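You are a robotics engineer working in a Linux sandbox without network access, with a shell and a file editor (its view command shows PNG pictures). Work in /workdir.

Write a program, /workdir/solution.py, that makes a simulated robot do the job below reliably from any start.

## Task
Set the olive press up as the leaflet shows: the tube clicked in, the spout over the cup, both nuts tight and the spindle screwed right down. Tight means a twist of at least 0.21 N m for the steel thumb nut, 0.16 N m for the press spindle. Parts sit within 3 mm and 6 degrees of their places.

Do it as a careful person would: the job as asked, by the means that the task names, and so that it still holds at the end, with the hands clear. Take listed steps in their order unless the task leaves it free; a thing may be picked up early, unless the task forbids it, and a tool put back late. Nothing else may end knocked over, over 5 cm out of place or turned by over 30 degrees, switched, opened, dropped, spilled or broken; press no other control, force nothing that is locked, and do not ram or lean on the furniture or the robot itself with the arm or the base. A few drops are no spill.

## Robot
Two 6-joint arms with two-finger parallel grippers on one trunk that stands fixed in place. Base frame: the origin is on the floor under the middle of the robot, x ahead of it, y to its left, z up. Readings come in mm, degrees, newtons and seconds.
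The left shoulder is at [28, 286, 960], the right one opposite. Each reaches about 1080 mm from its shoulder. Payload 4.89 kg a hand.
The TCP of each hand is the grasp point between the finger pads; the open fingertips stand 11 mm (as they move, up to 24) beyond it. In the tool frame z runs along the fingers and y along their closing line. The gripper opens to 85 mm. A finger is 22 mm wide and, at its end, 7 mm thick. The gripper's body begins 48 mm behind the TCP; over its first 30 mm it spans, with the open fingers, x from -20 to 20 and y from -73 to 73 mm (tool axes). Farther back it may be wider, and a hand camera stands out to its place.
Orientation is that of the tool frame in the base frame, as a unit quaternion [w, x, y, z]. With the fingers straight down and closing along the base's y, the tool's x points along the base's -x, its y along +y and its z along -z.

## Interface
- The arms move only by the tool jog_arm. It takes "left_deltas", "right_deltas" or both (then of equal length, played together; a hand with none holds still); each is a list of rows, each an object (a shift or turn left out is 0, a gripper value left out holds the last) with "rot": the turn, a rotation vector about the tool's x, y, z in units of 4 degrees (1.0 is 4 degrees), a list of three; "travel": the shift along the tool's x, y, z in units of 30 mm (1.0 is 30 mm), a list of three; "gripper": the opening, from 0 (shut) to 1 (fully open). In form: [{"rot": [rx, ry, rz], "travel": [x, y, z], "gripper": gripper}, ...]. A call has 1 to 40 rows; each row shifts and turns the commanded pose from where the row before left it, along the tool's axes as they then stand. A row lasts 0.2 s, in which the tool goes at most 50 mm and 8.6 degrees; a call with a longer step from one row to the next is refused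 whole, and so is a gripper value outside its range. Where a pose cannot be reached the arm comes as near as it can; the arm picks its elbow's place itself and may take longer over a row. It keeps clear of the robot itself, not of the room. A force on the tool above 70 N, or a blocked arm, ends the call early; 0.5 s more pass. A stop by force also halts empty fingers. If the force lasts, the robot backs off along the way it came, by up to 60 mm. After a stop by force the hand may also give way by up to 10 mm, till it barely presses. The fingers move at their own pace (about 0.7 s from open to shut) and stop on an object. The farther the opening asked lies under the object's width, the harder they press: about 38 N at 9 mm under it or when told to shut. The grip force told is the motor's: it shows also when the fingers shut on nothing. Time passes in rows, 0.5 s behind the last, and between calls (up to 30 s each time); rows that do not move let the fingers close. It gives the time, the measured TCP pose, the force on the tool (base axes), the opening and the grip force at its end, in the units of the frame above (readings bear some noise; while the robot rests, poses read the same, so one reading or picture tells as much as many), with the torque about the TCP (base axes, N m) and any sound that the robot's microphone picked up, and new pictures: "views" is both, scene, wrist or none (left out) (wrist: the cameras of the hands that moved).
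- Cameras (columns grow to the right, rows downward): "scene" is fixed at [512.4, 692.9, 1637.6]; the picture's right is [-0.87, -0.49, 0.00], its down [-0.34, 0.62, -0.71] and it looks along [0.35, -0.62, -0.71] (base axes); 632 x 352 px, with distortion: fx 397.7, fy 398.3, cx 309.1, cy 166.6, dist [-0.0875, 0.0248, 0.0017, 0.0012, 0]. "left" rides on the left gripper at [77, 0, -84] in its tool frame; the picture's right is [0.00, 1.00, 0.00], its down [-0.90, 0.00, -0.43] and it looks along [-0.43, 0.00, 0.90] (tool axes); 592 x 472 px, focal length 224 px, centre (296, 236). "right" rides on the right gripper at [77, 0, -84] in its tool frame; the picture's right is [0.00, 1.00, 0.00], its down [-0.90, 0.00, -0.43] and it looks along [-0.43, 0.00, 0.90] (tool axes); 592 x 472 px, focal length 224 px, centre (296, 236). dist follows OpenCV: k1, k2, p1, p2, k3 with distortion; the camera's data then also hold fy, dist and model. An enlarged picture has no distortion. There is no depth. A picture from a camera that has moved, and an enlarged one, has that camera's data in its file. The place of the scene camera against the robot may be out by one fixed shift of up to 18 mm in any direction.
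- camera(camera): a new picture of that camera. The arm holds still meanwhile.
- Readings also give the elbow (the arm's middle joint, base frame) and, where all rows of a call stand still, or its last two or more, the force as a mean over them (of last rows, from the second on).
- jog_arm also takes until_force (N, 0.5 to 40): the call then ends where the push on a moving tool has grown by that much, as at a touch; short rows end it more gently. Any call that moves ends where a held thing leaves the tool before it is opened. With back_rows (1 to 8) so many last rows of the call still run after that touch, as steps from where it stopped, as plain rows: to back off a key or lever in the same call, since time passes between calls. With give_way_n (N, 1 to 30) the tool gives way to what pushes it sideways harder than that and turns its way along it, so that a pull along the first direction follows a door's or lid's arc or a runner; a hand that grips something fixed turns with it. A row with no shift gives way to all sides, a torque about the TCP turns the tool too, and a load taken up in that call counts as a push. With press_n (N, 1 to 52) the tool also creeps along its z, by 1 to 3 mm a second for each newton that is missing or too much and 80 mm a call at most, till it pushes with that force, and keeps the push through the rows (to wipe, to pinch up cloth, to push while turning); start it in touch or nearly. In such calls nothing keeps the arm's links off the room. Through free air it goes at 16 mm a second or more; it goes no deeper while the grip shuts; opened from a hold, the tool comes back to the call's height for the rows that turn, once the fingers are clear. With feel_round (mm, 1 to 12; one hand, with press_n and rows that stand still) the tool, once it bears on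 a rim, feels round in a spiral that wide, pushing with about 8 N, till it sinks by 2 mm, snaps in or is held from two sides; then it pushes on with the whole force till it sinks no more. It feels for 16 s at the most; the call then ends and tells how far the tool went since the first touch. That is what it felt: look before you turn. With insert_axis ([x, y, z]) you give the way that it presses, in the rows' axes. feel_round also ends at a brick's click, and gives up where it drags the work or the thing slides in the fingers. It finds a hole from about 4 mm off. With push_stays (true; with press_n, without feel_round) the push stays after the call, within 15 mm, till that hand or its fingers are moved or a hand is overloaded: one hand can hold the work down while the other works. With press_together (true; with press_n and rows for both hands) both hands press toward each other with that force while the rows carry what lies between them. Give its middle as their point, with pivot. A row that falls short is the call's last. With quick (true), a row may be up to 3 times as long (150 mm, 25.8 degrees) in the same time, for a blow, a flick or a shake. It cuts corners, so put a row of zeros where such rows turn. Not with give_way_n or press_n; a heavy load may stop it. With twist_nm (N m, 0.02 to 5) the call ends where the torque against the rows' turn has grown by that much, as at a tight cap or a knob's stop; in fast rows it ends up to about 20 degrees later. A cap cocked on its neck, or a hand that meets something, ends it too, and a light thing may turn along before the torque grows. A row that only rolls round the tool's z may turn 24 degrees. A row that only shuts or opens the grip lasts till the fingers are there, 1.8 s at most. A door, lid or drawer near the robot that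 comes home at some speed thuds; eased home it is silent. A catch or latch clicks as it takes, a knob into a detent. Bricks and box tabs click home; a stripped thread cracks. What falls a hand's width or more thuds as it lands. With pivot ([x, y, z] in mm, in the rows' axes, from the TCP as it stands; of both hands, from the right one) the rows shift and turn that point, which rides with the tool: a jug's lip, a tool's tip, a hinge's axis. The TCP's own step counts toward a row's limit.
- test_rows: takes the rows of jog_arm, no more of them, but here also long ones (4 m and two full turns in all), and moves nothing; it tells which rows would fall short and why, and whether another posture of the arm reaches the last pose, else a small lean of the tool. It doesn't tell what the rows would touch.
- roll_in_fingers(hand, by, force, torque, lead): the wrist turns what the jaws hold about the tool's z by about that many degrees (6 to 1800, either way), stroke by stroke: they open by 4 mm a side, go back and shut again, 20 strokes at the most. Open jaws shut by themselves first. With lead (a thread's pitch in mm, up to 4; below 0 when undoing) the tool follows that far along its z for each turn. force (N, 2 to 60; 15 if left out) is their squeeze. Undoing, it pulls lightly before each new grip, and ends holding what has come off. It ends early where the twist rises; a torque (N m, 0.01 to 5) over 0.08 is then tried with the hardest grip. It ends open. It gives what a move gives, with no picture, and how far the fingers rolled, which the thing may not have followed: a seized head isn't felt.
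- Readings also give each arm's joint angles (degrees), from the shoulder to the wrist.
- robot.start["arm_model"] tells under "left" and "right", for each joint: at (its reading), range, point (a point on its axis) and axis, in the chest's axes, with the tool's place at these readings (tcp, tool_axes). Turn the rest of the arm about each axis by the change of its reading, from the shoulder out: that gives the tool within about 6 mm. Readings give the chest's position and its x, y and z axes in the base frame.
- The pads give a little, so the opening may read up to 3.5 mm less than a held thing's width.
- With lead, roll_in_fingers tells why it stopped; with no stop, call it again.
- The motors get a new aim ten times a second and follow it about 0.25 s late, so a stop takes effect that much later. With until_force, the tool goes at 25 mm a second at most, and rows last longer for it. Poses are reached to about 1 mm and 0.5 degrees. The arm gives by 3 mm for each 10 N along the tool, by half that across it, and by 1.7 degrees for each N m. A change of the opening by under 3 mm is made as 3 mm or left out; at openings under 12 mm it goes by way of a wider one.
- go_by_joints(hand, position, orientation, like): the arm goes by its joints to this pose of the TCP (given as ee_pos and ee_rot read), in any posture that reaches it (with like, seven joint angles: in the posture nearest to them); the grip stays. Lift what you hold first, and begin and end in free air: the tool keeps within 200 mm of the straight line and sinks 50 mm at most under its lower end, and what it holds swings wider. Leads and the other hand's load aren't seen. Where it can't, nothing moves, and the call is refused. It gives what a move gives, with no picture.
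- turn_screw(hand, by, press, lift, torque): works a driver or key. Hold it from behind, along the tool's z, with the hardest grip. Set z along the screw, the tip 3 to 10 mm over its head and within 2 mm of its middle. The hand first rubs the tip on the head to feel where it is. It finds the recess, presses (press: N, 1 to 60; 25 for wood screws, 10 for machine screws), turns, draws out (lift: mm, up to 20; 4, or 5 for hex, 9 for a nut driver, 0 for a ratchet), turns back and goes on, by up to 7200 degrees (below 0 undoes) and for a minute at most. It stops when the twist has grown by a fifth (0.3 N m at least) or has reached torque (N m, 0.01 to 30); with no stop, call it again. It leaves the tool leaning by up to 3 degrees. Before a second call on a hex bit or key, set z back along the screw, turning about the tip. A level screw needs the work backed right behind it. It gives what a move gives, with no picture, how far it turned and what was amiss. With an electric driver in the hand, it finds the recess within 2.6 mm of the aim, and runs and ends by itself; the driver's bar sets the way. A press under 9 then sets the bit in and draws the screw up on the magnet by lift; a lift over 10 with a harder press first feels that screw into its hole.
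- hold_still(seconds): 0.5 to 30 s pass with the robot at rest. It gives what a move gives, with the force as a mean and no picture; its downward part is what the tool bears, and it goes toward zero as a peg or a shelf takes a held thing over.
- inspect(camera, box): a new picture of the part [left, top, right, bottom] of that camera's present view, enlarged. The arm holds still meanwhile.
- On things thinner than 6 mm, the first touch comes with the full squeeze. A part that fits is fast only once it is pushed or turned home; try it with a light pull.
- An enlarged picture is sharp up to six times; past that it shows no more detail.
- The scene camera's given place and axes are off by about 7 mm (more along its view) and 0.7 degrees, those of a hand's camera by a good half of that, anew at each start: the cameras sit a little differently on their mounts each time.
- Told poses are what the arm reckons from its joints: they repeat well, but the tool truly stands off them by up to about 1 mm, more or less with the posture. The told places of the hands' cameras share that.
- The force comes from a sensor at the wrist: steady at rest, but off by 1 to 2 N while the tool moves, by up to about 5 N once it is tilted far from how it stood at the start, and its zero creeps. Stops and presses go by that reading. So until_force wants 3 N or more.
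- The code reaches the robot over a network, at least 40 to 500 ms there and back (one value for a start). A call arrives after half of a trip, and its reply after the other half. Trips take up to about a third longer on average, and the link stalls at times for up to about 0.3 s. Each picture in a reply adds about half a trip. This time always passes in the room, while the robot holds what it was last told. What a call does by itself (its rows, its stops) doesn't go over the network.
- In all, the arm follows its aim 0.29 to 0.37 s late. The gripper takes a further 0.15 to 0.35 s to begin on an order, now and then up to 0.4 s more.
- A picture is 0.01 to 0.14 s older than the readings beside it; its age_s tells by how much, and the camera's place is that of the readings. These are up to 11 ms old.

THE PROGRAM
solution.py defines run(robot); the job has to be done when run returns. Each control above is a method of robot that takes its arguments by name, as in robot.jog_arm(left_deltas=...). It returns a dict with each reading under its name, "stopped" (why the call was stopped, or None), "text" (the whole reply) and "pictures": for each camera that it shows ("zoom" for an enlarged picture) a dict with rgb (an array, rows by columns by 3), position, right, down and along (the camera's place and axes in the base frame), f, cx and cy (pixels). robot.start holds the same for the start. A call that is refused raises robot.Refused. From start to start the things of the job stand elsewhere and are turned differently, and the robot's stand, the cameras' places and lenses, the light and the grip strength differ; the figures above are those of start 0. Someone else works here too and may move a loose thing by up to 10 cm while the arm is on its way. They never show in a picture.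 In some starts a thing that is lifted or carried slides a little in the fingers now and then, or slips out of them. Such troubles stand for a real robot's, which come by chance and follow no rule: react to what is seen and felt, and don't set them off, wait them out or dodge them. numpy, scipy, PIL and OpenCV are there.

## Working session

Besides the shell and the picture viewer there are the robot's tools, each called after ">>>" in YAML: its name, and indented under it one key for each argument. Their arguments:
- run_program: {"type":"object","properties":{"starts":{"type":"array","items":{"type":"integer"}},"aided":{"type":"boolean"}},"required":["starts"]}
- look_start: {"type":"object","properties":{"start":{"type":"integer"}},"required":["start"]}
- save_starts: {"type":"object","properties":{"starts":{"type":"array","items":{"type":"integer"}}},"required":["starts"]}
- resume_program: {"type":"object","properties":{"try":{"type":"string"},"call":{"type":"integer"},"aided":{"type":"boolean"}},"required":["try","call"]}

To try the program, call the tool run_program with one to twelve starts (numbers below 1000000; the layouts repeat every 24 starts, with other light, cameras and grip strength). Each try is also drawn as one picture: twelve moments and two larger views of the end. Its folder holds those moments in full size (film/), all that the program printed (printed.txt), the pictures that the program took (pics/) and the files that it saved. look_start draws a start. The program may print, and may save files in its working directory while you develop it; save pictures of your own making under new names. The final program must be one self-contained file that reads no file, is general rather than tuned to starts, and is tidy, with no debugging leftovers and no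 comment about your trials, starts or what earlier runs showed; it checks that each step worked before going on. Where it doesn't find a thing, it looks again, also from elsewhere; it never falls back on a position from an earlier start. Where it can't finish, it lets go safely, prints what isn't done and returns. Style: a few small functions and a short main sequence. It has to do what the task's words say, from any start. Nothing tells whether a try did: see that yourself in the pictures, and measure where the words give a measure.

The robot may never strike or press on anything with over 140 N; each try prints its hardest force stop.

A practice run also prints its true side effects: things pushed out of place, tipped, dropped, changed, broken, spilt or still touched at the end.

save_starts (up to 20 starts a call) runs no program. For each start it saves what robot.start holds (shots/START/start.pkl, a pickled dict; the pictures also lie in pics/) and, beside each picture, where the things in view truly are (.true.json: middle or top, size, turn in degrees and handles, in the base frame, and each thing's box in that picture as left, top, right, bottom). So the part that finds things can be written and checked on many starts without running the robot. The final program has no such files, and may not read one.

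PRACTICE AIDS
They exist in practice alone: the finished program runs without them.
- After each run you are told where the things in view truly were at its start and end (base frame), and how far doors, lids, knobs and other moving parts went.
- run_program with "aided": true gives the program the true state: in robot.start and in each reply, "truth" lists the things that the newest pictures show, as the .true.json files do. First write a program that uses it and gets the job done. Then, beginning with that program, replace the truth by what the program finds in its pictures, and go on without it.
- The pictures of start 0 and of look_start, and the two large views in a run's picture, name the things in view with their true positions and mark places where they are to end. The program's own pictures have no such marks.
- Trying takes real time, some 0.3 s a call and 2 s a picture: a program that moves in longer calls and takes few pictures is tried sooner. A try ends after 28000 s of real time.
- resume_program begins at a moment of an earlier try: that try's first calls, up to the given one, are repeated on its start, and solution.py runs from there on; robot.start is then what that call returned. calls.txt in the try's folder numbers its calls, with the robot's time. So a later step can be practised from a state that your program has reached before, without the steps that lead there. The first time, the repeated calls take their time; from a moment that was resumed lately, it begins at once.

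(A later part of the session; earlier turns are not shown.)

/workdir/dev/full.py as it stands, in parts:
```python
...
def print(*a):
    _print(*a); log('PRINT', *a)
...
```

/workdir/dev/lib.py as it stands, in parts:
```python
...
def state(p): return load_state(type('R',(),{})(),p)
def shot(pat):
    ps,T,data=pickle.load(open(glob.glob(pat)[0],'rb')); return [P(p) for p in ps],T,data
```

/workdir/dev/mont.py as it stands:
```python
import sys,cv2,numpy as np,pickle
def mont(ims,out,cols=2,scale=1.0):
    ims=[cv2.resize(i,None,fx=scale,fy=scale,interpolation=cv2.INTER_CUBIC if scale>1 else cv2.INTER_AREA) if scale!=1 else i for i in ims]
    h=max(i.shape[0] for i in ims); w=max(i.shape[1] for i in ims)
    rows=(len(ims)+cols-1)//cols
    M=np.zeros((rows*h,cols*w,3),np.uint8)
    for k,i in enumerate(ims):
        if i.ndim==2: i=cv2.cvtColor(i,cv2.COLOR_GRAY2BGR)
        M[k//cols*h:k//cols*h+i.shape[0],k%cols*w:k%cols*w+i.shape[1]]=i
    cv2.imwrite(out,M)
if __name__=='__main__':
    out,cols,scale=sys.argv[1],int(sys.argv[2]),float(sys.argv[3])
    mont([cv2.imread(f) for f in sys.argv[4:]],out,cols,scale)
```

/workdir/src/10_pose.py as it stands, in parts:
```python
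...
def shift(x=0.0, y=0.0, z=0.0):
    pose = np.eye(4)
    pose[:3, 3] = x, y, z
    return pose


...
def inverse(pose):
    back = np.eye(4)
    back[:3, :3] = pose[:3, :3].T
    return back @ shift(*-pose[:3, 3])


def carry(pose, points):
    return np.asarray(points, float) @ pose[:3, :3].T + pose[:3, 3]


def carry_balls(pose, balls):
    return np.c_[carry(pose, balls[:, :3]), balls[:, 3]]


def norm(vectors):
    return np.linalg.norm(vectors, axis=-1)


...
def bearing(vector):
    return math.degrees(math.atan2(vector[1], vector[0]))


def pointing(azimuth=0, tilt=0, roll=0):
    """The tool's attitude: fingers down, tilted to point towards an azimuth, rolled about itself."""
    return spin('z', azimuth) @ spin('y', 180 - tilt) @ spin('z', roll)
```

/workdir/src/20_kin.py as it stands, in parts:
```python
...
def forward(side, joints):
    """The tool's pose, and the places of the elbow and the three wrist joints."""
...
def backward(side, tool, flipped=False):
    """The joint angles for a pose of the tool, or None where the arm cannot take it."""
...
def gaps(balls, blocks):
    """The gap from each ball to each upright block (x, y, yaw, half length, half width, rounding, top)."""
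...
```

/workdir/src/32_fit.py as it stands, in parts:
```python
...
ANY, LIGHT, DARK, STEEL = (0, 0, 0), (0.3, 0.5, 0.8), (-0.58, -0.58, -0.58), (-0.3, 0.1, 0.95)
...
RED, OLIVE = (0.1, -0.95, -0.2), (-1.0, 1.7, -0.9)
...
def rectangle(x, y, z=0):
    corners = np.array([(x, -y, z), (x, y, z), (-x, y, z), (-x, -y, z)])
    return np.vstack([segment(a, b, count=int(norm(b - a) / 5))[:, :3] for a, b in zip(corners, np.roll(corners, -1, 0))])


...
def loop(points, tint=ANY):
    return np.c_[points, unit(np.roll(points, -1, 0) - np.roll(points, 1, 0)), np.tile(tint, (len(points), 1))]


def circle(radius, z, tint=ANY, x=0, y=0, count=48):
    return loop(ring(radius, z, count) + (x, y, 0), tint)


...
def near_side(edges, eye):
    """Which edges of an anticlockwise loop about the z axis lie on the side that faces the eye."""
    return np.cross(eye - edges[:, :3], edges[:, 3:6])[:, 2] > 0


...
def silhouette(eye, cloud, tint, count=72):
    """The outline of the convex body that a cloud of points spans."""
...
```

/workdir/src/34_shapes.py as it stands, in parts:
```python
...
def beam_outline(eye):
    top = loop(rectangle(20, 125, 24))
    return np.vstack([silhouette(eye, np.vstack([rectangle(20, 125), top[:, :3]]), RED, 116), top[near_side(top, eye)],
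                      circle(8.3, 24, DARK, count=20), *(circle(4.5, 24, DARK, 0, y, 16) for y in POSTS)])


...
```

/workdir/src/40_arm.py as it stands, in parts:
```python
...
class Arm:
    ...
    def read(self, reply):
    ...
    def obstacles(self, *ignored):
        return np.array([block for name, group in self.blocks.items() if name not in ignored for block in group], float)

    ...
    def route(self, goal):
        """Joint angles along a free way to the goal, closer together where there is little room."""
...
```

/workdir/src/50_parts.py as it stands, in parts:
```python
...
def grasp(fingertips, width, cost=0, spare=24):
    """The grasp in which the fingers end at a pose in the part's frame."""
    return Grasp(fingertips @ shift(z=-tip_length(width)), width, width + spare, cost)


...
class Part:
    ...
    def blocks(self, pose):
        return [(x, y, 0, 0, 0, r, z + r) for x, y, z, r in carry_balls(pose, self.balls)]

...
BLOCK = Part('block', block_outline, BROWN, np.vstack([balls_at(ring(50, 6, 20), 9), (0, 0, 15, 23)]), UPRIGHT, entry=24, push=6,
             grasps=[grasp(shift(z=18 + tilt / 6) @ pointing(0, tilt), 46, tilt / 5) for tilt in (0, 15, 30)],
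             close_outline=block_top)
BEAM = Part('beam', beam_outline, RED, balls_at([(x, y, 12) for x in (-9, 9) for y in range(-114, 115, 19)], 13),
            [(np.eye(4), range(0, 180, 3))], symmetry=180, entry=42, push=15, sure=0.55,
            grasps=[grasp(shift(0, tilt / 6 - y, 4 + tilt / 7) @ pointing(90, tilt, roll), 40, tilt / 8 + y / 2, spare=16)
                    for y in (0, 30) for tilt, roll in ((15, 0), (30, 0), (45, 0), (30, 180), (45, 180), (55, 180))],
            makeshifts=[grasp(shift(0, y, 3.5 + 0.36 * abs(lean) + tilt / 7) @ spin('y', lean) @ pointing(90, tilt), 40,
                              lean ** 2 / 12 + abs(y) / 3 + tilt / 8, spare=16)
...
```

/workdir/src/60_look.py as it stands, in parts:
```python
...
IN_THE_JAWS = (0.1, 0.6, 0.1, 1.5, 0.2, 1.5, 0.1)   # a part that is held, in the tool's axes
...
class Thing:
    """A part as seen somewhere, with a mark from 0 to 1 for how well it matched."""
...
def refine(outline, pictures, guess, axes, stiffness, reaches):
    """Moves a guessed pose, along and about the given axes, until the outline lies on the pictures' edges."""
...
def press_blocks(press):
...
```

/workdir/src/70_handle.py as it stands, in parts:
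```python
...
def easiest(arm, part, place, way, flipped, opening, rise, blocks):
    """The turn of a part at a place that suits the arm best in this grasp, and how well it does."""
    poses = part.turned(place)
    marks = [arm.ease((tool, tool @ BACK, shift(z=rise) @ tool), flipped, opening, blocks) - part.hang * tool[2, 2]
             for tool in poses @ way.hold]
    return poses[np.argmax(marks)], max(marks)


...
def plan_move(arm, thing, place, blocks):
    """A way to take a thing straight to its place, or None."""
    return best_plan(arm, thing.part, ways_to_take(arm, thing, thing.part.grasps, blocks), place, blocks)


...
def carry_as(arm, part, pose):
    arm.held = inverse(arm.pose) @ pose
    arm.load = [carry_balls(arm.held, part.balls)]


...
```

```bash
cd /workdir; awk -F'[][ ]' '$2>=185 && $2<=305' runs/036_start72/log.txt | grep -v PRINT | cut -c1-230 | head -70
```

```text
[187 344s] round right mat [ 884. -402.] 0.81; spindle [ 727. -475.] 0.73; nut [ 657. -436.] 0.65; nut [ 724. -401.] 0.64; mat [ 900. -350.] 0.57; mat [ 912. -300.] 0.50; block [ 708. -278.] 0.46; mat [ 926. -252.] 0.42; disc [ 86
[188 344s] closer mat [ 884.21 -401.44  807.  ] 0.8934796
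[188 344s] plan mat right plan_move 71.14 [ -6.  52.  57. -32. -97.   8.] [  31.   60.   63.   33. -141.   90.]
[194 366s] seen mat [ 0.84  1.   -0.62 -0.48  0.4  -0.  ] 0.9055132
[197 371s] grip mat 10.10 [ 0.8 -1.5 -1.3]
[202 382s] hold mat [-0.08  0.16 -1.66 -0.16  0.   -0.  ] 0.86
[202 382s] TROUBLE the mat would not go into its place [(870, -49, 905, 5, 180), (899, -350, 808, -16, 90), (913, -300, 808, -16, 90), (927, -250, 808, -16, 90)]
[211 405s]    down 24 [-0.43 -0.41 24.42] [ 0.4 -0.6  1.2]
[212 406s]    down 21 [-0.03 -0.41 22.32] [ 0.4 -0.1  1.6]
[213 407s]    down 18 [-1.03  0.29 21.02] [-1.4 -0.6  6. ]
[214 408s] lower [-0.83  0.19 21.12] [-1.4 -0.6  6. ] [ 0.13 -0.12]
[218 417s] STATE stray218
[218 417s] aim off [-5.26  0.7  10.62  0.16 -1.35  0.05]
[228 435s] round right nut [ 723. -402.] 0.79; spindle [ 726. -473.] 0.72; nut [ 656. -439.] 0.62; mat [ 912. -300.] 0.56; mat [ 927. -251.] 0.48; block [ 708. -278.] 0.43; mat [ 889. -343.] 0.19; mat [ 940. -385.] 0.16; disc [ 86
[232 448s] round left beam [1029.  298.] 0.58; spindle [945. 610.] 0.15; stand [673. 383.] 0.49;
[242 471s] stray mat 15 [ 888.83 -342.99  807.  ] -> [ 899.02 -349.66  807.03] [-0.27 -0.96  0.07] 0.51 [(893, -375, 830, -77, 61), (900, -349, 806, -26, 87), (913, -300, 808, -16, 90), (927, -250, 808, -16, 90)]
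[251 488s] stray mat 15 [ 939.95 -384.56  807.  ] -> [ 953.66 -350.93  791.01] [ 0.9  -0.38 -0.2 ] 0.20 [(893, -375, 830, -77, 61), (900, -349, 806, -26, 87), (913, -300, 808, -16, 90), (927, -250, 808, -16, 90)]
[260 507s] stray mat 14 [ 928. -366.  778.] -> [ 909.1  -355.56  804.59] [ 0.36  0.92 -0.15] 0.40 [(893, -375, 830, -77, 61), (900, -349, 806, -26, 87), (913, -300, 808, -16, 90), (927, -250, 808, -16, 90)]
[269 525s] stray mat 14 [ 901. -360.  814.] -> [ 910.66 -355.19  805.87] [-0.33 -0.94  0.11] 0.38 [(893, -375, 830, -77, 61), (900, -349, 806, -26, 87), (913, -300, 808, -16, 90), (927, -250, 808, -16, 90)]
[278 543s] stray mat 14 [ 961. -360.  748.] -> [ 952.34 -359.03  777.28] [ 0.81 -0.53 -0.26] 0.19 [(893, -375, 830, -77, 61), (900, -349, 806, -26, 87), (913, -300, 808, -16, 90), (927, -250, 808, -16, 90)]
[287 563s] stray mat 14 [ 886. -360.  772.] -> [ 902.37 -351.72  791.06] [ 0.27  0.96 -0.05] 0.34 [(893, -375, 830, -77, 61), (900, -349, 806, -26, 87), (913, -300, 808, -16, 90), (927, -250, 808, -16, 90)]
[290 572s] round right spindle [ 727. -475.] 0.73; nut [ 657. -437.] 0.72; nut [ 724. -402.] 0.65; mat [ 929. -251.] 0.46; mat [ 915. -299.] 0.45; block [ 708. -279.] 0.43; mat [ 915. -351.] 0.19; mat [ 926. -390.] 0.15; disc [ 86
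[291 572s] closer mat [ 927.93 -251.36  807.  ] 0.49432868
[291 572s] plan mat right plan_move 54.07 [  11.   53.   70.   11. -115.   10.] [  31.   60.   63.   33. -141.   90.]
[297 596s] seen mat [-1.02 -0.37 -0.14 -0.26  0.72 -0.  ] 0.8333265
[303 606s] grip mat 10.10 [ 1.2 -3.9 -2.6]
```

```bash
cd /workdir; sed -n '203,222p' runs/036_start72/calls.txt | tr '\n' ';'; python3 - <<'E'
import cv2,numpy as np,glob
a=[cv2.imread(f) for f in ['runs/036_start72/f0187_round.jpg','runs/036_start72/f0194_look_mat.jpg','runs/036_start72/f0228_round.jpg']]
h=480
cv2.imwrite('/tmp/a.png',np.hstack([cv2.resize(i,None,fx=h/i.shape[0],fy=h/i.shape[0]) for i in a]))
E
grep -h -A12 "TROUBLE the \(mat\|disc\) would" runs/036_start*/log.txt | grep -E "lower|aim off" | cut -c1-100
```

```text
203 386.7 s jog_arm;204 394.6 s jog_arm;205 395.6 s jog_arm;206 397.1 s jog_arm;207 398.7 s jog_arm;208 400.3 s jog_arm;209 401.8 s jog_arm;210 403.2 s jog_arm;211 404.6 s jog_arm;212 405.9 s jog_arm;213 407.3 s jog_arm;214 408.2 s jog_arm;215 410.4 s jog_arm;216 412.8 s jog_arm;217 414.2 s jog_arm;218 416.6 s jog_arm;219 418.7 s jog_arm;220 423.7 s go_by_joints;221 426.9 s jog_arm;222 428.6 s jog_arm;[214 408s] lower [-0.83  0.19 21.12] [-1.4 -0.6  6. ] [ 0.13 -0.12]
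[218 417s] aim off [-5.26  0.7  10.62  0.16 -1.35  0.05]
[324 646s] lower [-0.48  0.94  0.49] [-1.5 -0.5  6.6] [-0.4   0.43]
[494 1019s] lower [-0.07 -0.03  0.49] [-1.9  0.4  8.8] [ 0.07 -0.18]
[653 1359s] lower [-2.23  1.48  1.08] [-3.7  0.8  4.7] [-0.58  0.2 ]
[657 1367s] aim off [-5.94  1.65 10.89  0.23 -1.38  0.24]
[241 463s] lower [-0.58  0.22  1.8 ] [-0.5  0.   4.4] [-0.33  0.2 ]
[331 652s] lower [-0.27  0.8   1.15] [-2.3 -0.1  9.1] [0.12 0.02]
[382 862s] aim off [ 0.69 -1.37 -1.06 -0.29 -0.15  0.26]
[400 898s] lower [ 0.4  -0.34  0.25] [-0.8 -0.4  6. ] [ 0.13 -0.62]
[461 1053s] lower [-0.89  0.19  4.  ] [-1.6 -0.1  6.1] [-0.87  0.38]
[520 1200s] lower [0.   0.16 2.69] [-0.7 -0.4  6.8] [ 0.3  -0.15]
[583 1355s] lower [-0.22  0.15 -1.93] [-2.3 -0.5  8.1] [-0.1   0.02]
[647 1511s] lower [0.09 0.56 1.15] [-0.9 -0.1  8.4] [-0.    0.32]
[274 486s] lower [-0.58  0.15 -2.04] [-1.5 -0.7  8.3] [-0.4  -0.37]
[423 789s] lower [ 0.61  0.62 -0.83] [-1.5  0.4  9.4] [-0.02  0.48]
[301 702s] lower [ 0.05 -0.28 30.08] [1.2 0.2 6.1] [0. 0.]
[305 711s] aim off [-3.95  0.34  6.23  0.09 -0.69 -0.06]
[323 767s] aim off [-0.78  1.3   0.04  0.12  0.23 -0.  ]
[326 772s] aim off [ 0.77 -1.3  -0.12 -0.39 -0.22 -0.32]
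```

View /tmp/a.png

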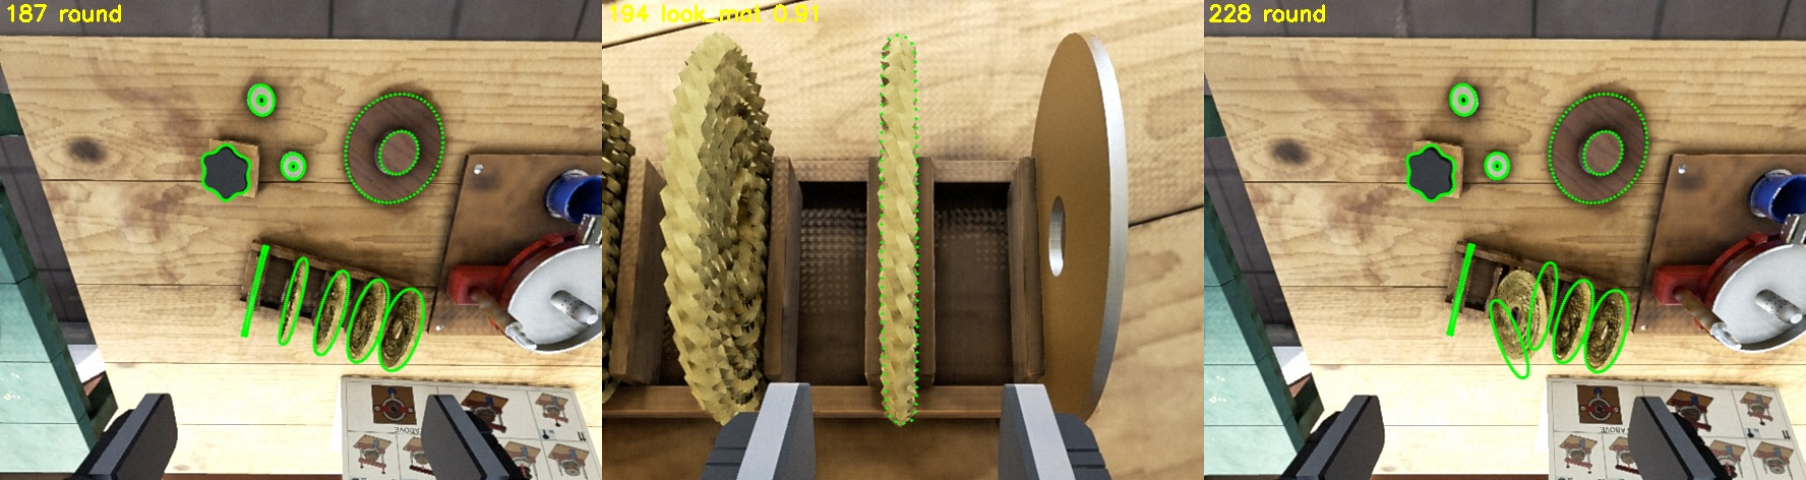

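```bash
cd /workdir; cat > dev/p4.py <<'E'
exec(open('/workdir/dev/lib.py').read())
run=sys.argv[1]
L,R,_=state(f'runs/{run}/state_9block.pkl')
ps,T,guess=shot(sorted(glob.glob(f'runs/{run}/f*look_beam.pkl'))[1])
t=Thing(BEAM,T[0],1)
for x in L.things: L.blocks.pop(x,None)
p=plan_move(L,t,L.press@shift(z=904),L.obstacles('table'))
tool=p.here@p.grasp.hold
L.pose=shift(z=45)@tool; L.joints=backward('left',L.pose); L.opening=40
carry_as(L,BEAM,shift(z=45)@p.here)
R.joints=R.rest
goal=backward('left',shift(z=62)@p.goal@inverse(L.held))
way=L.route(goal); blocks=L.obstacles()
for q in way:
    T=forward('left',q)[0]; B=T@L.held
    print(q.round(),B[:3,3].round(),B[:3,1],gaps(carry_balls(B,BEAM.balls),blocks).min().round())
E
python3 dev/p4.py 036_start73; awk -F'[][ ]' '$2>=800 && $2<=900' runs/036_start80/log.txt | grep -vE "PRINT|round" | cut -c1-150 | head -90
```

```text
[ -2.  58.  63. 149. 100.  18.] [961. 358. 786.] [ 0.93  0.38 -0.02] 43.0
[ -2.  56.  68. 150.  99.  14.] [943. 356. 787.] [ 0.95  0.32 -0.03] 42.0
[ -2.  53.  72. 152.  97.  11.] [924. 354. 788.] [ 0.96  0.27 -0.05] 41.0
[ -3.  51.  77. 153.  96.   8.] [905. 352. 789.] [ 0.97  0.21 -0.06] 40.0
[ -3.  49.  80. 154.  94.   4.] [886. 345. 792.] [ 0.99  0.14 -0.08] 41.0
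[ -3.  46.  84. 154.  92.  -0.] [866. 337. 795.] [ 0.99  0.06 -0.1 ] 43.0
[ -3.  44.  88. 155.  91.  -5.] [845. 330. 798.] [ 0.99 -0.01 -0.11] 44.0
[ -3.  42.  90. 154.  89.  -8.] [830. 319. 804.] [ 0.99 -0.09 -0.13] 47.0
[ -2.  40.  92. 154.  88. -12.] [815. 308. 809.] [ 0.98 -0.16 -0.14] 51.0
[ -2.  38.  94. 153.  86. -16.] [799. 297. 813.] [ 0.96 -0.24 -0.15] 55.0
[ -1.  37.  95. 152.  85. -20.] [789. 282. 820.] [ 0.94 -0.31 -0.16] 60.0
[ -1.  35.  96. 150.  83. -23.] [778. 268. 826.] [ 0.91 -0.38 -0.17] 65.0
[ -0.  34.  97. 149.  82. -27.] [766. 255. 832.] [ 0.88 -0.45 -0.17] 71.0
[  1.  33.  97. 147.  80. -30.] [760. 238. 839.] [ 0.84 -0.52 -0.18] 78.0
[  1.  32.  97. 146.  79. -33.] [753. 223. 846.] [ 0.8  -0.58 -0.18] 71.0
[  2.  31.  96. 144.  78. -36.] [745. 207. 853.] [ 0.75 -0.64 -0.17] 60.0
[  3.  31.  95. 142.  76. -40.] [743. 190. 860.] [ 0.7  -0.7  -0.17] 50.0
[  4.  31.  94. 140.  75. -43.] [740. 173. 868.] [ 0.64 -0.75 -0.16] 40.0
[  5.  31.  93. 137.  74. -46.] [736. 156. 876.] [ 0.59 -0.79 -0.15] 39.0
[  6.  31.  91. 135.  72. -49.] [737. 139. 883.] [ 0.53 -0.84 -0.14] 43.0
[  7.  32.  89. 133.  71. -53.] [737. 122. 890.] [ 0.47 -0.87 -0.13] 36.0
[  8.  32.  87. 131.  69. -56.] [737. 105. 898.] [ 0.4  -0.91 -0.12] 31.0
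[  8.  33.  84. 128.  68. -59.] [741.  89. 905.] [ 0.34 -0.94 -0.1 ] 32.0
[  9.  34.  81. 125.  67. -63.] [744.  73. 912.] [ 0.27 -0.96 -0.08] 38.0
[ 10.  35.  78. 123.  65. -66.] [747.  57. 919.] [ 0.2  -0.98 -0.06] 47.0
[ 10.  37.  75. 120.  64. -70.] [755.  42. 925.] [ 0.14 -0.99 -0.04] 56.0
[ 11.  39.  71. 117.  62. -73.] [761.  28. 931.] [ 0.07 -1.   -0.02] 65.0
[ 11.  40.  67. 114.  61. -77.] [767.  14. 938.] [ 0. -1.  0.] 72.0
[ 12.  42.  64. 113.  61. -76.] [777.   2. 943.] [ 0. -1. -0.] 69.0
[ 13.  44.  60. 111.  61. -75.] [786.  -9. 948.] [ 0. -1. -0.] 61.0
[ 13.  46.  56. 110.  61. -75.] [794. -20. 953.] [ 0. -1.  0.] 55.0
[ 14.  48.  51. 107.  61. -74.] [807. -28. 956.] [ 0. -1. -0.] 45.0
[ 14.  50.  47. 105.  61. -74.] [819. -35. 960.] [ 0. -1. -0.] 37.0
[ 14.  53.  42. 103.  61. -73.] [829. -42. 962.] [ 0. -1.  0.] 31.0
[ 14.  56.  35.  99.  61. -74.] [846. -46. 965.] [ 0. -1. -0.] 25.0
[ 14.  60.  27.  96.  61. -74.] [860. -49. 966.] [ 0. -1. -0.] 25.0
[ 14.  64.  20.  92.  61. -74.] [871. -51. 966.] [ 0. -1.  0.] 26.0
[803 1857s] sits block [-0.09  0.26 -0.69 -0.03 -0.76  0.  ] 0.86 [(920, -49, 876, -161, 0)]
[803 1857s] STATE 9block
[810 1866s] closer beam [1021.01  126.14  740.  ] 0.70816517
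[810 1866s] plan beam left plan_move 65.98 [ -2.  77.  36. 135.  49. -59.] [  8.  69.  24. 102.  46. -78.]
[814 1880s] seen beam [ 1.4  -0.29  0.    0.    0.    0.12] 0.5811106
[821 1895s] grip beam 40.10 [ 3.   1.4 -1.8]
[826 1904s] hold beam [ 1.15 -0.43 -0.6  -0.76  0.12 -0.55] 0.69
[832 1918s]    down 39 [-0.46 -0.24 39.44] [ 0.  -0.9 -0.1]
[833 1920s]    down 36 [-0.56 -0.44 36.64] [ 0.1 -0.2  1.4]
[834 1922s]    down 33 [-0.56 -0.54 36.54] [ 0.4 -0.6  9.4]
[835 1923s]    down 30 [-0.66 -0.54 36.54] [ 0.4 -0.8 14.1]
[836 1925s]    down 27 [-0.76 -0.44 36.44] [ 0.4 -0.6 19.4]
[837 1926s] lower [-0.56 -0.44 36.44] [ 0.4 -0.6 19.4] [ 0.15 -0.42]
[841 1929s] hold beam [-0.33 -0.04  0.33  0.12  0.9   0.1 ] 0.70
[846 1942s]    down 39 [-0.18 -0.07 38.41] [-0.3 -0.2  0.3]
[847 1943s]    down 36 [-0.18 -0.37 36.51] [-0.7 -0.9  1.7]
[848 1945s]    down 33 [-0.18 -0.37 36.51] [ 0.3 -1.3  9. ]
[849 1947s]    down 30 [-0.28 -0.37 36.51] [ 0.3 -1.7 14.1]
[850 1948s]    down 27 [-0.38 -0.27 36.41] [-1.  -1.1 19.3]
[851 1950s] lower [-0.18 -0.27 36.31] [-1.  -1.1 19.3] [-0.07 -0.68]
[855 1953s] hold beam [ 2.27  1.65 -1.44 -0.19  1.28 -0.09] 0.73
[860 1966s]    down 39 [-0.05 -0.62 39.18] [-0.1 -0.8 -0.5]
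[861 1967s]    down 36 [ 0.25 -0.22 36.18] [ 0.4 -0.3  1.2]
[862 1969s]    down 33 [-0.05 -0.42 35.68] [ 1.  -1.1  7. ]
[863 1970s]    down 30 [ 0.05 -0.22 35.58] [-1.9  0.  13. ]
[864 1972s]    down 27 [-0.05 -0.22 35.48] [-0.2 -0.4 18.2]
[865 1973s] lower [ 0.05 -0.12 35.48] [-0.2 -0.4 18.2] [-0.1  -0.37]
[869 1976s] hold beam [-4.05 -1.24  2.32  0.87  0.38  0.91] 0.75
[874 1989s]    down 39 [ 0.08 -0.15 39.36] [0.5 0.2 0.1]
[875 1990s]    down 36 [-0.02  0.45 36.56] [1.4 0.3 2.1]
[876 1992s]    down 33 [-0.12  0.15 33.16] [-0.1  1.6  2. ]
[877 1994s]    down 30 [-0.12  0.15 31.96] [ 0.  -1.1  6.4]
[878 1995s]    down 27 [ 0.28 -0.65 29.76] [ 0.7 -1.5  6.2]
[879 1997s]    down 24 [ 0.18 -0.85 29.16] [-2.3 -0.2 10.9]
[880 1999s]    down 21 [ 0.08 -0.85 29.06] [ 3.3 -3.  15.2]
[881 2000s] lower [ 0.08 -0.85 29.06] [ 3.3 -3.  15.2] [ 0.03 -0.12]
[885 2003s] hold beam [10.27 -0.86  7.03 -0.84  5.95 -0.09] 0.80
[887 2011s]    TEXT stopped in row 4 (left hand): the held thing left the tool; the commanded pose is now the measured one
[887 2011s]    at [919.5  -6.7 989.3] [2.2, 0.1, -1.9] 28.30
[887 2011s] TROUBLE the left arm did not get through (stopped in row 4 (left hand): the held thing left the tool; the commanded pose is now the measur
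[889 2015s] STATE stray889
[889 2015s] aim off [ 0.   -1.63  0.8  -0.1  -0.08 -0.34]
```

```bash
cd /workdir; for d in runs/028* runs/029* runs/03[2-6]*; do awk -v d=${d#runs/} '/hold beam/{on=1;s=""} on&&/down/{gsub(/[][]/," ");s=s" "$(NF)} on&&/lower/{print d, s, "|", $0; on=0}' $d/log.txt; done | sed 's/\[[0-9]* [0-9]*s\] lower//' | cut -c1-200; python3 - <<'E'
import sys; sys.argv=['']
exec(open('/workdir/dev/lib.py').read())
for f in sorted(glob.glob('runs/036_start80/f*hold_beam.pkl')):
    ps,T,(g,pads,press,tr)=shot(f)
    print(T[0][:3,3],bearing(T[0][:,1]),press[:3,3],bearing(press[:,0]),[(t['centre'],t['yaw'],t['tilt']) for t in tr if 'beam' in t['name']])
E
```

```text
028_start0  0.3 1.1 0. 0.4 1.3 0.4 -0.3 1.2 0.5 0.3 0.2 0.1 0.2 0.2 8.4 13.8 |  [-0.73 -0.01 -0.42] [ 0.  -0.7 13.8] [-0.73 -0.55]
028_start1  1.2 0.6 0.7 1.4 1.1 1.2 0.6 0.2 1.1 1.3 1.4 1.3 1.4 2.8 8.1 13.4 |  [0.28 1.5  0.29] [-0.6 -0.4 13.4] [0.28 1.62]
028_start10  0. 0.9 -0.4 0.2 0. 0.1 -0.2 0.2 -0.1 -0.4 -0.1 -0.4 -0.2 -0.1 8.5 13. |  [ 0.26  0.81 -0.15] [-1.7 -0.9 13. ] [0.02 0.23]
028_start13  0.2 0.2 0.7 0.2 1. 0. -0.1 0.9 0.2 0.3 0. 0.8 0.1 2.8 9.2 14.3 |  [ 0.19 -0.62  0.69] [-0.5 -1.2 14.3] [-0.02 -1.17]
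028_start8  0.1 0.9 -0.2 0.5 0.5 0.9 0.8 -0.2 0.3 0.6 0.5 -0.3 0.1 0.4 8.8 14. |  [-0.03  1.24  0.39] [-1.7 -1.2 14. ] [0.32 0.6 ]
032_start49  -0.2 0.5 -0.1 0.5 0.1 0. 0.5 0.6 0.4 -0.3 0.2 0.2 0.5 0. 8.1 13.4 |  [0.3  0.48 0.41] [-1.5 -0.7 13.4] [ 0.32 -0.17]
032_start51  -0.1 -0.2 0. 0.4 0.3 -0.3 -0.1 0.2 -0.7 0. 0. 0.1 -0.2 3.7 9.7 14.8 |  [-0.82 -0.31  0.46] [-2.8 -0.6 14.8] [-1.08 -0.8 ]
033_start52  -0.4 -0.1 0. 0.3 -0.1 0.1 0.2 -0.2 -0.1 0.1 0.9 0.3 0.1 -0.1 8.2 12.8 |  [0.18 0.22 0.  ] [-1.7 -1.3 12.8] [ 0.22 -0.6 ]
034_start57  0. 1.2 0.3 0.3 0.2 -0.1 0.5 0.7 0.4 0.4 0.3 0.1 0.4 1.6 7. 12.5 |  [-0.15 -0.63  0.28] [ 2.4 -2.4 12.5] [-0.17 -0.85]
036_start74  -0.3 0.2 0. 0.3 0.4 0.2 0.3 0.4 0.1 -0.3 0.3 0.6 0.2 0.8 7.6 13.5 |  [1.31 0.26 0.08] [ 1.2 -1.1 13.5] [1.45 0.07]
036_start75  0.4 -0.2 0.3 -0.1 0. 0.2 -0.1 -0.1 -0.1 -0.1 0.3 0. 0.1 0. 8.1 13. |  [-0.45  0.2   0.07] [ 0.7 -0.6 13. ] [-0.   -0.13]
036_start76  0.4 0.7 1. 0.8 0.8 0.8 0.7 0.6 0.4 0.9 0.6 0.6 0.7 0.9 9. 14. |  [-0.81  0.66 -0.03] [-1.3 -0.5 14. ] [-0.67  0.22]
036_start77  -0.3 0. -0.2 -0.1 0.2 -0.3 0. -0.1 -0.3 0.1 0.1 -0.2 0.1 0.4 6.8 14.3 |  [-0.31 -0.61 -0.28] [-1.7 -0.7 14.3] [-0.08 -0.9 ]
036_start78  0. 3.1 0.2 0.2 1. 0.3 0.3 0.2 -0.3 0.3 0.6 0.5 0.3 1. 8.7 14. |  [ 0.54 -0.42  0.46] [-2.2  0.3 14. ] [ 0.02 -0.73]
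036_start79  0.6 1.9 -0.1 0.5 0.6 -0.1 0.6 1.2 0.5 0.4 0.3 0.2 0.6 1.3 9.3 14.6 |  [ 0.13  0.83 -0.01] [-0.3 -0.7 14.6] [0.4 0.5]
036_start80  -0.1 1.4 9.4 14.1 19.4 |  [-0.56 -0.44 36.44] [ 0.4 -0.6 19.4] [ 0.15 -0.42]
036_start80  0.3 1.7 9. 14.1 19.3 |  [-0.18 -0.27 36.31] [-1.  -1.1 19.3] [-0.07 -0.68]
036_start80  -0.5 1.2 7. 13. 18.2 |  [ 0.05 -0.12 35.48] [-0.2 -0.4 18.2] [-0.1  -0.37]
036_start80  0.1 2.1 2. 6.4 6.2 10.9 15.2 |  [ 0.08 -0.85 29.06] [ 3.3 -3.  15.2] [ 0.03 -0.12]
036_start80  -0.1 0.2 0.2 2.1 6.3 |  [-0.05 -0.38  0.37] [-0.3 -3.3  6.3] [ 0.37 -0.15]
036_start81  0.1 -0.3 -0.6 0.1 -0.9 -0.2 -0.1 -0.1 -0.4 -0.3 0.4 -0.6 0. 0.7 8.4 15.8 |  [-0.48  1.28  0.4 ] [-2.9 -0.1 15.8] [-0.77  0.93]
036_start82  0.5 0. 0.4 0.8 0.2 -0.3 -0.7 -0.1 -0.3 -0.2 0.5 0.6 -0.2 2.6 9.1 14.1 |  [0.91 1.13 0.32] [ 0.4 -0.6 14.1] [0.67 0.93]
036_start83  0.4 0.7 -0.3 0.9 1.2 0.3 0.9 0.9 0. 1.2 0.6 0.7 1.4 1.5 9.9 12.3 |  [0.08 0.85 0.4 ] [ 1.  -1.7 12.3] [-0.13  0.7 ]
[918.33 -49.72 964.12] -89.05429079925818 [918.63 -50.11   0.  ] -0.027460843617574143 [([919.0, -52.0, 977.0], -90.0, 0)]
[917.58 -49.84 955.59] -90.17254308095528 [918.63 -50.11   0.  ] -0.027460843617574143 [([918.0, -52.0, 968.0], -91.0, 1)]
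[920.46 -47.28 954.66] -89.97336226684361 [918.63 -50.11   0.  ] -0.027460843617574143 [([919.0, -52.0, 968.0], -91.0, 1)]
[916.88 -54.88 957.19] -91.60778422605063 [918.63 -50.11   0.  ] -0.027460843617574143 [([917.0, -55.0, 969.0], -91.0, 1)]
[918.38 -47.35 931.91] -89.58003318321947 [918.63 -50.11   0.  ] -0.027460843617574143 [([919.0, -51.0, 943.0], -90.0, 6)]awk: fatal: cannot open file `runs/035_start58/log.txt' for reading: No such file or directory
```

View /workdir/runs/036_start80/f0841_hold_beam.jpg

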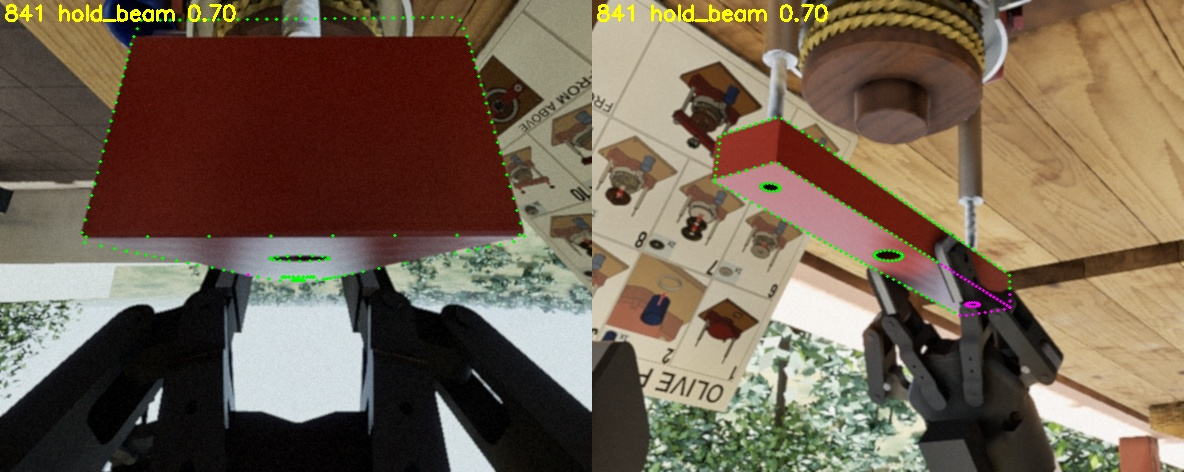

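```bash
cd /workdir; cat > dev/b1.py <<'E'
exec(open('/workdir/dev/lib.py').read())
def far(lim):
    def o(eye):
        e=beam_outline(eye); return e[norm(e[:,:3]-eye)>lim]
    return o
for f in sorted(glob.glob('runs/02[89]*/f*hold_beam.pkl')+glob.glob('runs/03[2-6]*/f*hold_beam.pkl')):
    ps,T,(g,pads,press,tr)=shot(f)
    t=[t for t in tr or [] if 'beam' in t['name']]
    if not t: continue
    tp=np.array([920 if press[0,3]>900 else 870,50*round(press[1,3]/50),0]); c=np.array(t[0]['centre'])-tp
    eye=carry(inverse(T[0]),ps[0].camera[:3,3]); out=[]
    for outline,pp in ((beam_outline,ps),(far(70),ps),(beam_outline,ps[1:]),(beam_outline,ps[:1])):
        pose,sh=refine(outline,pp,T[0],pads,IN_THE_JAWS,(4,3,2,1,1))
        m=inverse(press)@pose
        out.append(f'{(carry(m,(0,0,12))-c).round(1)} {(bearing(m[:,1]))%180-90:.1f} {sh:.2f}')
    print(f[5:22],eye.round(),t[0]['yaw']%180-90,' | '.join(out))
E
python3 dev/b1.py | sed 's/  */ /g'
```

```text
028_start0/f0524_ [ -3. -120. 63.] 0.0 [-0.1 -0.5 -0. ] 0.2 0.73 | [-0.1 -0.6 -0. ] 0.2 0.73 | [ 0.6 0.8 -0.5] 0.5 0.73 | [-0.2 -0.2 0.1] 0.2 0.75
028_start1/f0444_ [ -5. -113. 61.] 0.0 [0.4 0.7 0.2] 0.3 0.70 | [0.5 0.6 0.2] 0.1 0.71 | [ 1.2 1.7 -0.3] 0.3 0.74 | [ 0.3 -0.9 -0.4] -0.1 0.87
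028_start10/f0470 [ 3. -124. 35.] 0.0 [ 0.8 1.3 -0.2] 0.2 0.72 | [ 0.6 1.5 -0. ] 0.4 0.72 | [ 1.7 3.1 -1. ] 0.5 0.74 | [ 0.9 0.3 -0.2] 0.1 0.68
028_start13/f0443 [ -0. -114. 63.] -1.0 [-0.3 0.4 0.8] -0.4 0.77 | [-0.3 0.5 0.7] -0.4 0.69 | [0.5 1.6 0.3] -0.3 0.74 | [-0.8 -0.1 0.4] -0.5 0.77
028_start8/f0445_ [ -1. -148. 26.] 0.0 [0. 2.2 0.3] 0.7 0.71 | [0.2 1.3 0.1] 0.2 0.60 | [ 0.8 2.3 -0.3] 0.4 0.73 | [0.2 2.2 2.7] 0.8 0.75
032_start49/f0483 [ -1. -105. 58.] 0.0 [ 1.1 0.5 -0.1] 0.2 0.87 | [ 1.1 0.5 -0.1] 0.2 0.87 | [ 1.3 0.7 -0.2] 0.2 0.88 | [-0.1 1.2 0. ] 0.2 1.00
032_start51/f0482 [ 2. -106. 57.] 0.0 [-0.5 -0.1 0.8] 0.3 0.76 | [-0.5 -0.1 0.8] 0.3 0.76 | [0.7 1.5 0.1] 0.5 0.74 | [-0.7 0.9 1.1] 0.2 0.97
033_start52/f0502 [ -1. 21. 139.] 0.0 [0.2 0.3 0.5] 0.2 0.73 | [0.2 0.3 0.5] 0.2 0.73 | [ 1. 2. -0.1] 0.6 0.78 | [ 0. -0. -0.9] 0.4 0.77
034_start57/f0598 [ 5. -112. 61.] 0.0 [-0.3 -0.5 0.3] 0.2 0.77 | [-0.3 -0.3 0.3] 0.2 0.78 | [ 1. 1.3 -0.4] 0.4 0.78 | [-0.8 -1.3 -0.2] 0.1 0.91
036_start73/f0477 [ 11. -123. 71.] 14.0 [ 11.6 -50.4 57.3] -1.0 0.38 | [ 11.7 -47.2 56.9] -0.9 0.25 | [ 11.8 -52.1 57.2] -3.4 0.24 | [ 11.5 -50.3 56.6] -1.0 0.44
036_start74/f0607 [ 3. -99. 94.] 0.0 [ 1.1 -0.2 0.6] -0.0 0.84 | [ 1.1 -0.2 0.6] -0.0 0.84 | [ 2.4 2.9 -0.5] 0.5 0.92 | [ 1.2 -0.7 0.5] 0.1 0.83
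036_start75/f0476 [ -1. -115. 61.] 0.0 [0.5 0.3 0.6] -0.0 0.71 | [0.6 0.4 0.5] -0.0 0.74 | [1.4 1.5 0. ] 0.1 0.75 | [-0.1 -1. -0.1] -0.0 0.80
036_start76/f0508 [ -2. 19. 128.] 0.0 [-0.2 0.3 0.3] 0.3 0.84 | [-0.2 0.3 0.3] 0.3 0.84 | [ 1.1 1.7 -0.3] 0.6 0.84 | [-0.2 0.7 -0.1] 0.3 0.84
036_start77/f0555 [ -0. -110. 56.] 0.0 [-1.1 0.4 -0.7] 0.1 0.81 | [-1.1 0.2 -0.6] 0.1 0.80 | [ 0.1 2.1 -1.3] 0.4 0.78 | [-1.2 0.5 -0.6] -0.0 1.00
036_start78/f0479 [ -0. -111. 57.] 0.0 [-0.4 -1.9 1.1] -0.0 0.78 | [-0.4 -2. 1.1] 0.0 0.78 | [0.8 0.8 0.1] 0.4 0.72 | [-0.5 -0.9 1.5] 0.0 1.00
036_start79/f0480 [ -2. -120. 27.] 1.0 [1. 1.3 0. ] 0.6 0.71 | [0.9 1.3 0.1] 0.7 0.73 | [ 1.4 2.3 -0.3] 0.9 0.76 | [0.5 3.3 0.2] 0.3 0.60
036_start80/f0826 [ 0. -146. 29.] 0.0 [ 0.6 2.3 -0.9] 1.0 0.68 | [ 0.6 1.6 -0.3] 0.7 0.63 | [ 1.8 3.6 -1.3] 0.9 0.70 | [ 0.5 2.3 -0.2] 0.9 0.74
036_start80/f0841 [ 0. -146. 28.] -1.0 [ 0.9 2.1 -0.4] -0.1 0.68 | [ 1.2 1. -0.1] -0.7 0.64 | [ 2.2 3.1 -0.9] -0.3 0.79 | [1.1 2.1 1.6] -0.1 0.65
036_start80/f0855 [ 2. -145. 26.] -1.0 [ 2.9 4.7 -1.4] 0.1 0.70 | [ 3.7 4.8 -2.1] -0.3 0.64 | [ 3.8 5.7 -2.1] 0.0 0.81 | [ 2.8 4.6 -0. ] 0.1 0.70
036_start80/f0869 [ 3. -149. 24.] -1.0 [1.2 0.1 0.2] -1.6 0.75 | [ 1.6 1.3 -0.4] -1.3 0.69 | [ 2.5 3.6 -0.9] -0.7 0.81 | [1.5 0.3 2.6] -1.4 0.80
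036_start80/f0885 [ 1. -149. 23.] 0.0 [0.8 2.4 0.8] 0.5 0.79 | [0.6 1.4 0.9] 0.2 0.64 | [ 2.2 4.3 -1.2] 0.6 0.88 | [0.6 2.4 1.2] 0.4 0.85
036_start81/f0598 [ -5. -113. 61.] 0.0 [-0.3 0.9 0.4] 0.2 0.75 | [-0.4 1. 0.4] 0.3 0.73 | [ 1. 3. -0.4] 0.5 0.76 | [-0.4 0.1 -0. ] 0.1 0.88
036_start82/f0531 [ -3. -124. 29.] 0.0 [0.4 1. 0.3] 0.7 0.72 | [0.4 1. 0.2] 0.6 0.72 | [ 1.4 2.5 -0.6] 0.8 0.75 | [0.1 1. 0.3] 0.8 0.73
036_start83/f0503 [ -1. -120. 66.] 0.0 [ 0.1 -0.2 0.6] 0.1 0.75 | [ 0.1 -0.1 0.6] 0.1 0.69 | [ 1.3 2.3 -0.3] 0.6 0.75 | [ 0. -0.9 0.3] 0.2 0.66
```

```bash
cd /workdir; cat > dev/b2.py <<'E'
exec(open('/workdir/dev/lib.py').read())
def mk(a,b,h,hy=105):
    def o(eye):
        top = loop(rectangle(a, b, h))
        return np.vstack([silhouette(eye, np.vstack([rectangle(a, b), top[:, :3]]), RED, 116), top[near_side(top, eye)],
                      circle(8.3, h, DARK, count=20), *(circle(4.5, h, DARK, 0, y, 16) for y in (-hy,hy))])
    return o
D=[]
for f in sorted(glob.glob('runs/02[89]*/f*hold_beam.pkl')+glob.glob('runs/03[2-6]*/f*hold_beam.pkl')):
    ps,T,(g,pads,press,tr)=shot(f)
    t=[t for t in tr or [] if 'beam' in t['name']]
    if not t or t[0]['tilt']>2: continue
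    tp=np.array([920 if press[0,3]>900 else 870,50*round(press[1,3]/50),0]); c=np.array(t[0]['centre'])-tp
    D.append((ps,T[0],pads,press,c))
for dims in ((20,125,24),(20,124,24),(20,123,24),(20,126,24),(19.5,125,24),(20,125,23),(19.7,124.7,23.5),(20,125,24,104),(20,125,24,106)):
    R=[]
    for ps,T,pads,press,c in D:
        pose,sh=refine(mk(*dims),ps,T,pads,IN_THE_JAWS,(3,2,1,1))
        m=inverse(press)@pose; R.append([*(carry(m,(0,0,dims[2]/2))-c),sh,carry(inverse(T),ps[0].camera[:3,3])[2]<40])
    R=np.array(R); k=R[:,4]>0
    print(dims,R[~k,:4].mean(0),R[~k,:3].std(0),'| near',R[k,:4].mean(0),R[k,:3].std(0),flush=True)
E
python3 dev/b2.py; grep -h -A8 '"red cross beam"' shots/0/pics/*scene.true.json | tr -d ' \n' | cut -c1-300
```

```text
(20, 125, 24) [0.02 0.02 0.38 0.76] [0.58 0.65 0.42] | near [ 0.98  1.89 -0.23  0.71] [0.82 1.28 0.58]
(20, 124, 24) [ 0.04 -0.19  0.37  0.76] [0.62 0.57 0.42] | near [ 1.36  2.43 -0.56  0.71] [0.99 1.63 0.73]
(20, 123, 24) [ 0.12 -0.39  0.32  0.74] [0.63 0.66 0.42] | near [ 1.29  1.14 -0.46  0.68] [1.19 1.15 0.8 ]
(20, 126, 24) [ 0.06 -0.07  0.38  0.76] [0.57 0.59 0.43] | near [ 0.75  1.17 -0.09  0.71] [0.75 1.21 0.53]
(19.5, 125, 24) [-0.16  0.01  0.36  0.78] [0.5  0.61 0.41] | near [ 0.87  1.99 -0.3   0.69] [0.82 1.47 0.58]
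(20, 125, 23) [-0.36 -0.24  0.75  0.77] [0.52 0.68 0.4 ] | near [0.35 1.6  0.19 0.69] [0.79 1.28 0.54]
(19.7, 124.7, 23.5) [-0.26 -0.19  0.53  0.77] [0.48 0.65 0.4 ] | near [ 0.71  1.92 -0.16  0.7 ] [0.9  1.58 0.61]
(20, 125, 24, 104) [ 0.01 -0.1   0.4   0.76] [0.58 0.66 0.42] | near [ 1.1   1.85 -0.35  0.71] [0.71 1.28 0.54]
(20, 125, 24, 106) [-0.01  0.2   0.38  0.77] [0.61 0.74 0.41] | near [ 0.79  1.93 -0.12  0.71] [0.87 1.27 0.61]
{"time_s":0.0,"things":[{"name":"bluetastingcup","centre":[898.0,396.0,763.0],"size":[54.0,54.0,46.0],"yaw":-112.0,"tilt":0,"foot_top_z":[740.0,786.0],"box":[215,277,238,306]},{"name":"spoutedoilpan","centre":[830.0,234.0,752.0],"size":[150.0,179.0,24.0],"yaw":-97.0,"tilt":0,"foot_top_z":[740.0,764.
```

```bash
cd /workdir; cat runs/02[489]*/log.txt runs/03[0-46]*/log.txt | grep " calibrate " | python3 -c "
import sys,re,numpy as np
R={'left':[],'right':[]}
for l in sys.stdin:
    s=l.split('calibrate')[1]; R[s.split()[0]].append([float(x) for x in re.findall(r'-?\d+\.\d*',s)])
np.set_printoptions(precision=2,suppress=True)
for k,v in R.items(): v=np.array(v); print(k,len(v),v.mean(0),v.std(0))
"; cat > dev/b3.py <<'E'
exec(open('/workdir/dev/lib.py').read())
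for side in (0,1):
    R=[]
    for f in sorted(glob.glob('runs/03[246]*/state_1cup.pkl')):
        p=pickle.load(open(f,'rb'))['arms'][side]['press']; R.append([p[0,3]-(920 if p[0,3]>900 else 870),p[1,3]-50*round(p[1,3]/50),bearing(p[:,0])])
    print(side,np.mean(R,0),np.std(R,0))
E
python3 dev/b3.py
```

```text
left 54 [-0.21 -0.16 -0.02 -0.37 -0.52  0.6  -0.   -0.01  0.03  0.84] [0.86 0.86 0.13 2.57 2.01 4.79 0.23 0.24 0.22 0.02]
right 54 [ 0.74  0.93  0.41  0.41 -0.07  1.33  0.02  0.   -0.01  0.85] [4.16 5.83 2.24 2.18 2.79 5.77 0.23 0.24 0.23 0.02]
0 [ 0.03 -0.19 -0.04] [0.85 0.81 0.08]
1 [ 0.18 -0.04 -0.03] [0.99 1.03 0.09]
```

```bash
cd /workdir; cat > dev/b4.py <<'E'
exec(open('/workdir/dev/lib.py').read())
L,R,_=state('runs/036_start80/state_9block.pkl')
for x,y in ((870,-100),(870,50),(920,-50),(920,-100),(920,50)):
  for A in (L,R):
    press=shift(x,y); blocks=np.array(press_blocks(press)+BLOCK.blocks(press@shift(z=858)),float); out=[]
    for yy in (0,30):
      for tilt,roll in ((15,0),(30,0),(45,0),(55,0),(65,0),(30,180),(45,180),(55,180)):
        way=grasp(shift(0, tilt / 6 - yy, 4 + tilt / 7) @ pointing(90, tilt, roll), 40, spare=16)
        e=max(easiest(A,BEAM,press@shift(z=904),way,f,48,62,blocks)[1] for f in (False,True))
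        if e>-1e9: out.append(f'{yy}/{tilt}/{roll}:{e:.0f}')
    print(x,y,A.side[0],*out)
E
python3 dev/b4.py
```

```text
870 -100 l 0/45/0:31 0/55/0:32 0/45/180:31 30/30/0:42 30/45/0:44 30/55/0:38 30/65/0:14 30/30/180:40 30/45/180:43 30/55/180:37
870 -100 r 0/15/0:43 0/30/0:43 0/45/0:33 0/55/0:32 0/30/180:42 0/45/180:35 30/15/0:48 30/30/0:48 30/45/0:45 30/55/0:37 30/65/0:12 30/30/180:48 30/45/180:45 30/55/180:38
870 50 l 0/15/0:40 0/30/0:43 0/45/0:34 0/55/0:32 0/30/180:42 0/45/180:35 30/15/0:46 30/30/0:48 30/45/0:45 30/55/0:37 30/65/0:12 30/30/180:47 30/45/180:45 30/55/180:38
870 50 r 0/30/0:38 0/45/0:33 0/55/0:33 0/30/180:37 0/45/180:34 30/30/0:45 30/45/0:46 30/55/0:38 30/65/0:13 30/30/180:44 30/45/180:45 30/55/180:37
920 -50 l 0/55/0:26 30/45/0:39 30/55/0:33 30/65/0:10 30/45/180:38 30/55/180:32
920 -50 r 0/45/0:30 0/55/0:30 0/45/180:31 30/30/0:41 30/45/0:42 30/55/0:36 30/65/0:12 30/30/180:40 30/45/180:42 30/55/180:36
920 -100 l 30/55/0:31 30/65/0:7 30/55/180:29
920 -100 r 0/30/0:37 0/45/0:31 0/55/0:31 0/30/180:37 0/45/180:33 30/30/0:43 30/45/0:43 30/55/0:36 30/65/0:12 30/30/180:43 30/45/180:43 30/55/180:37
920 50 l 0/45/0:30 0/55/0:30 0/45/180:31 30/30/0:41 30/45/0:42 30/55/0:36 30/65/0:12 30/30/180:40 30/45/180:42 30/55/180:36
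920 50 r 0/55/0:26 30/45/0:39 30/55/0:33 30/65/0:10 30/45/180:38 30/55/180:32
```

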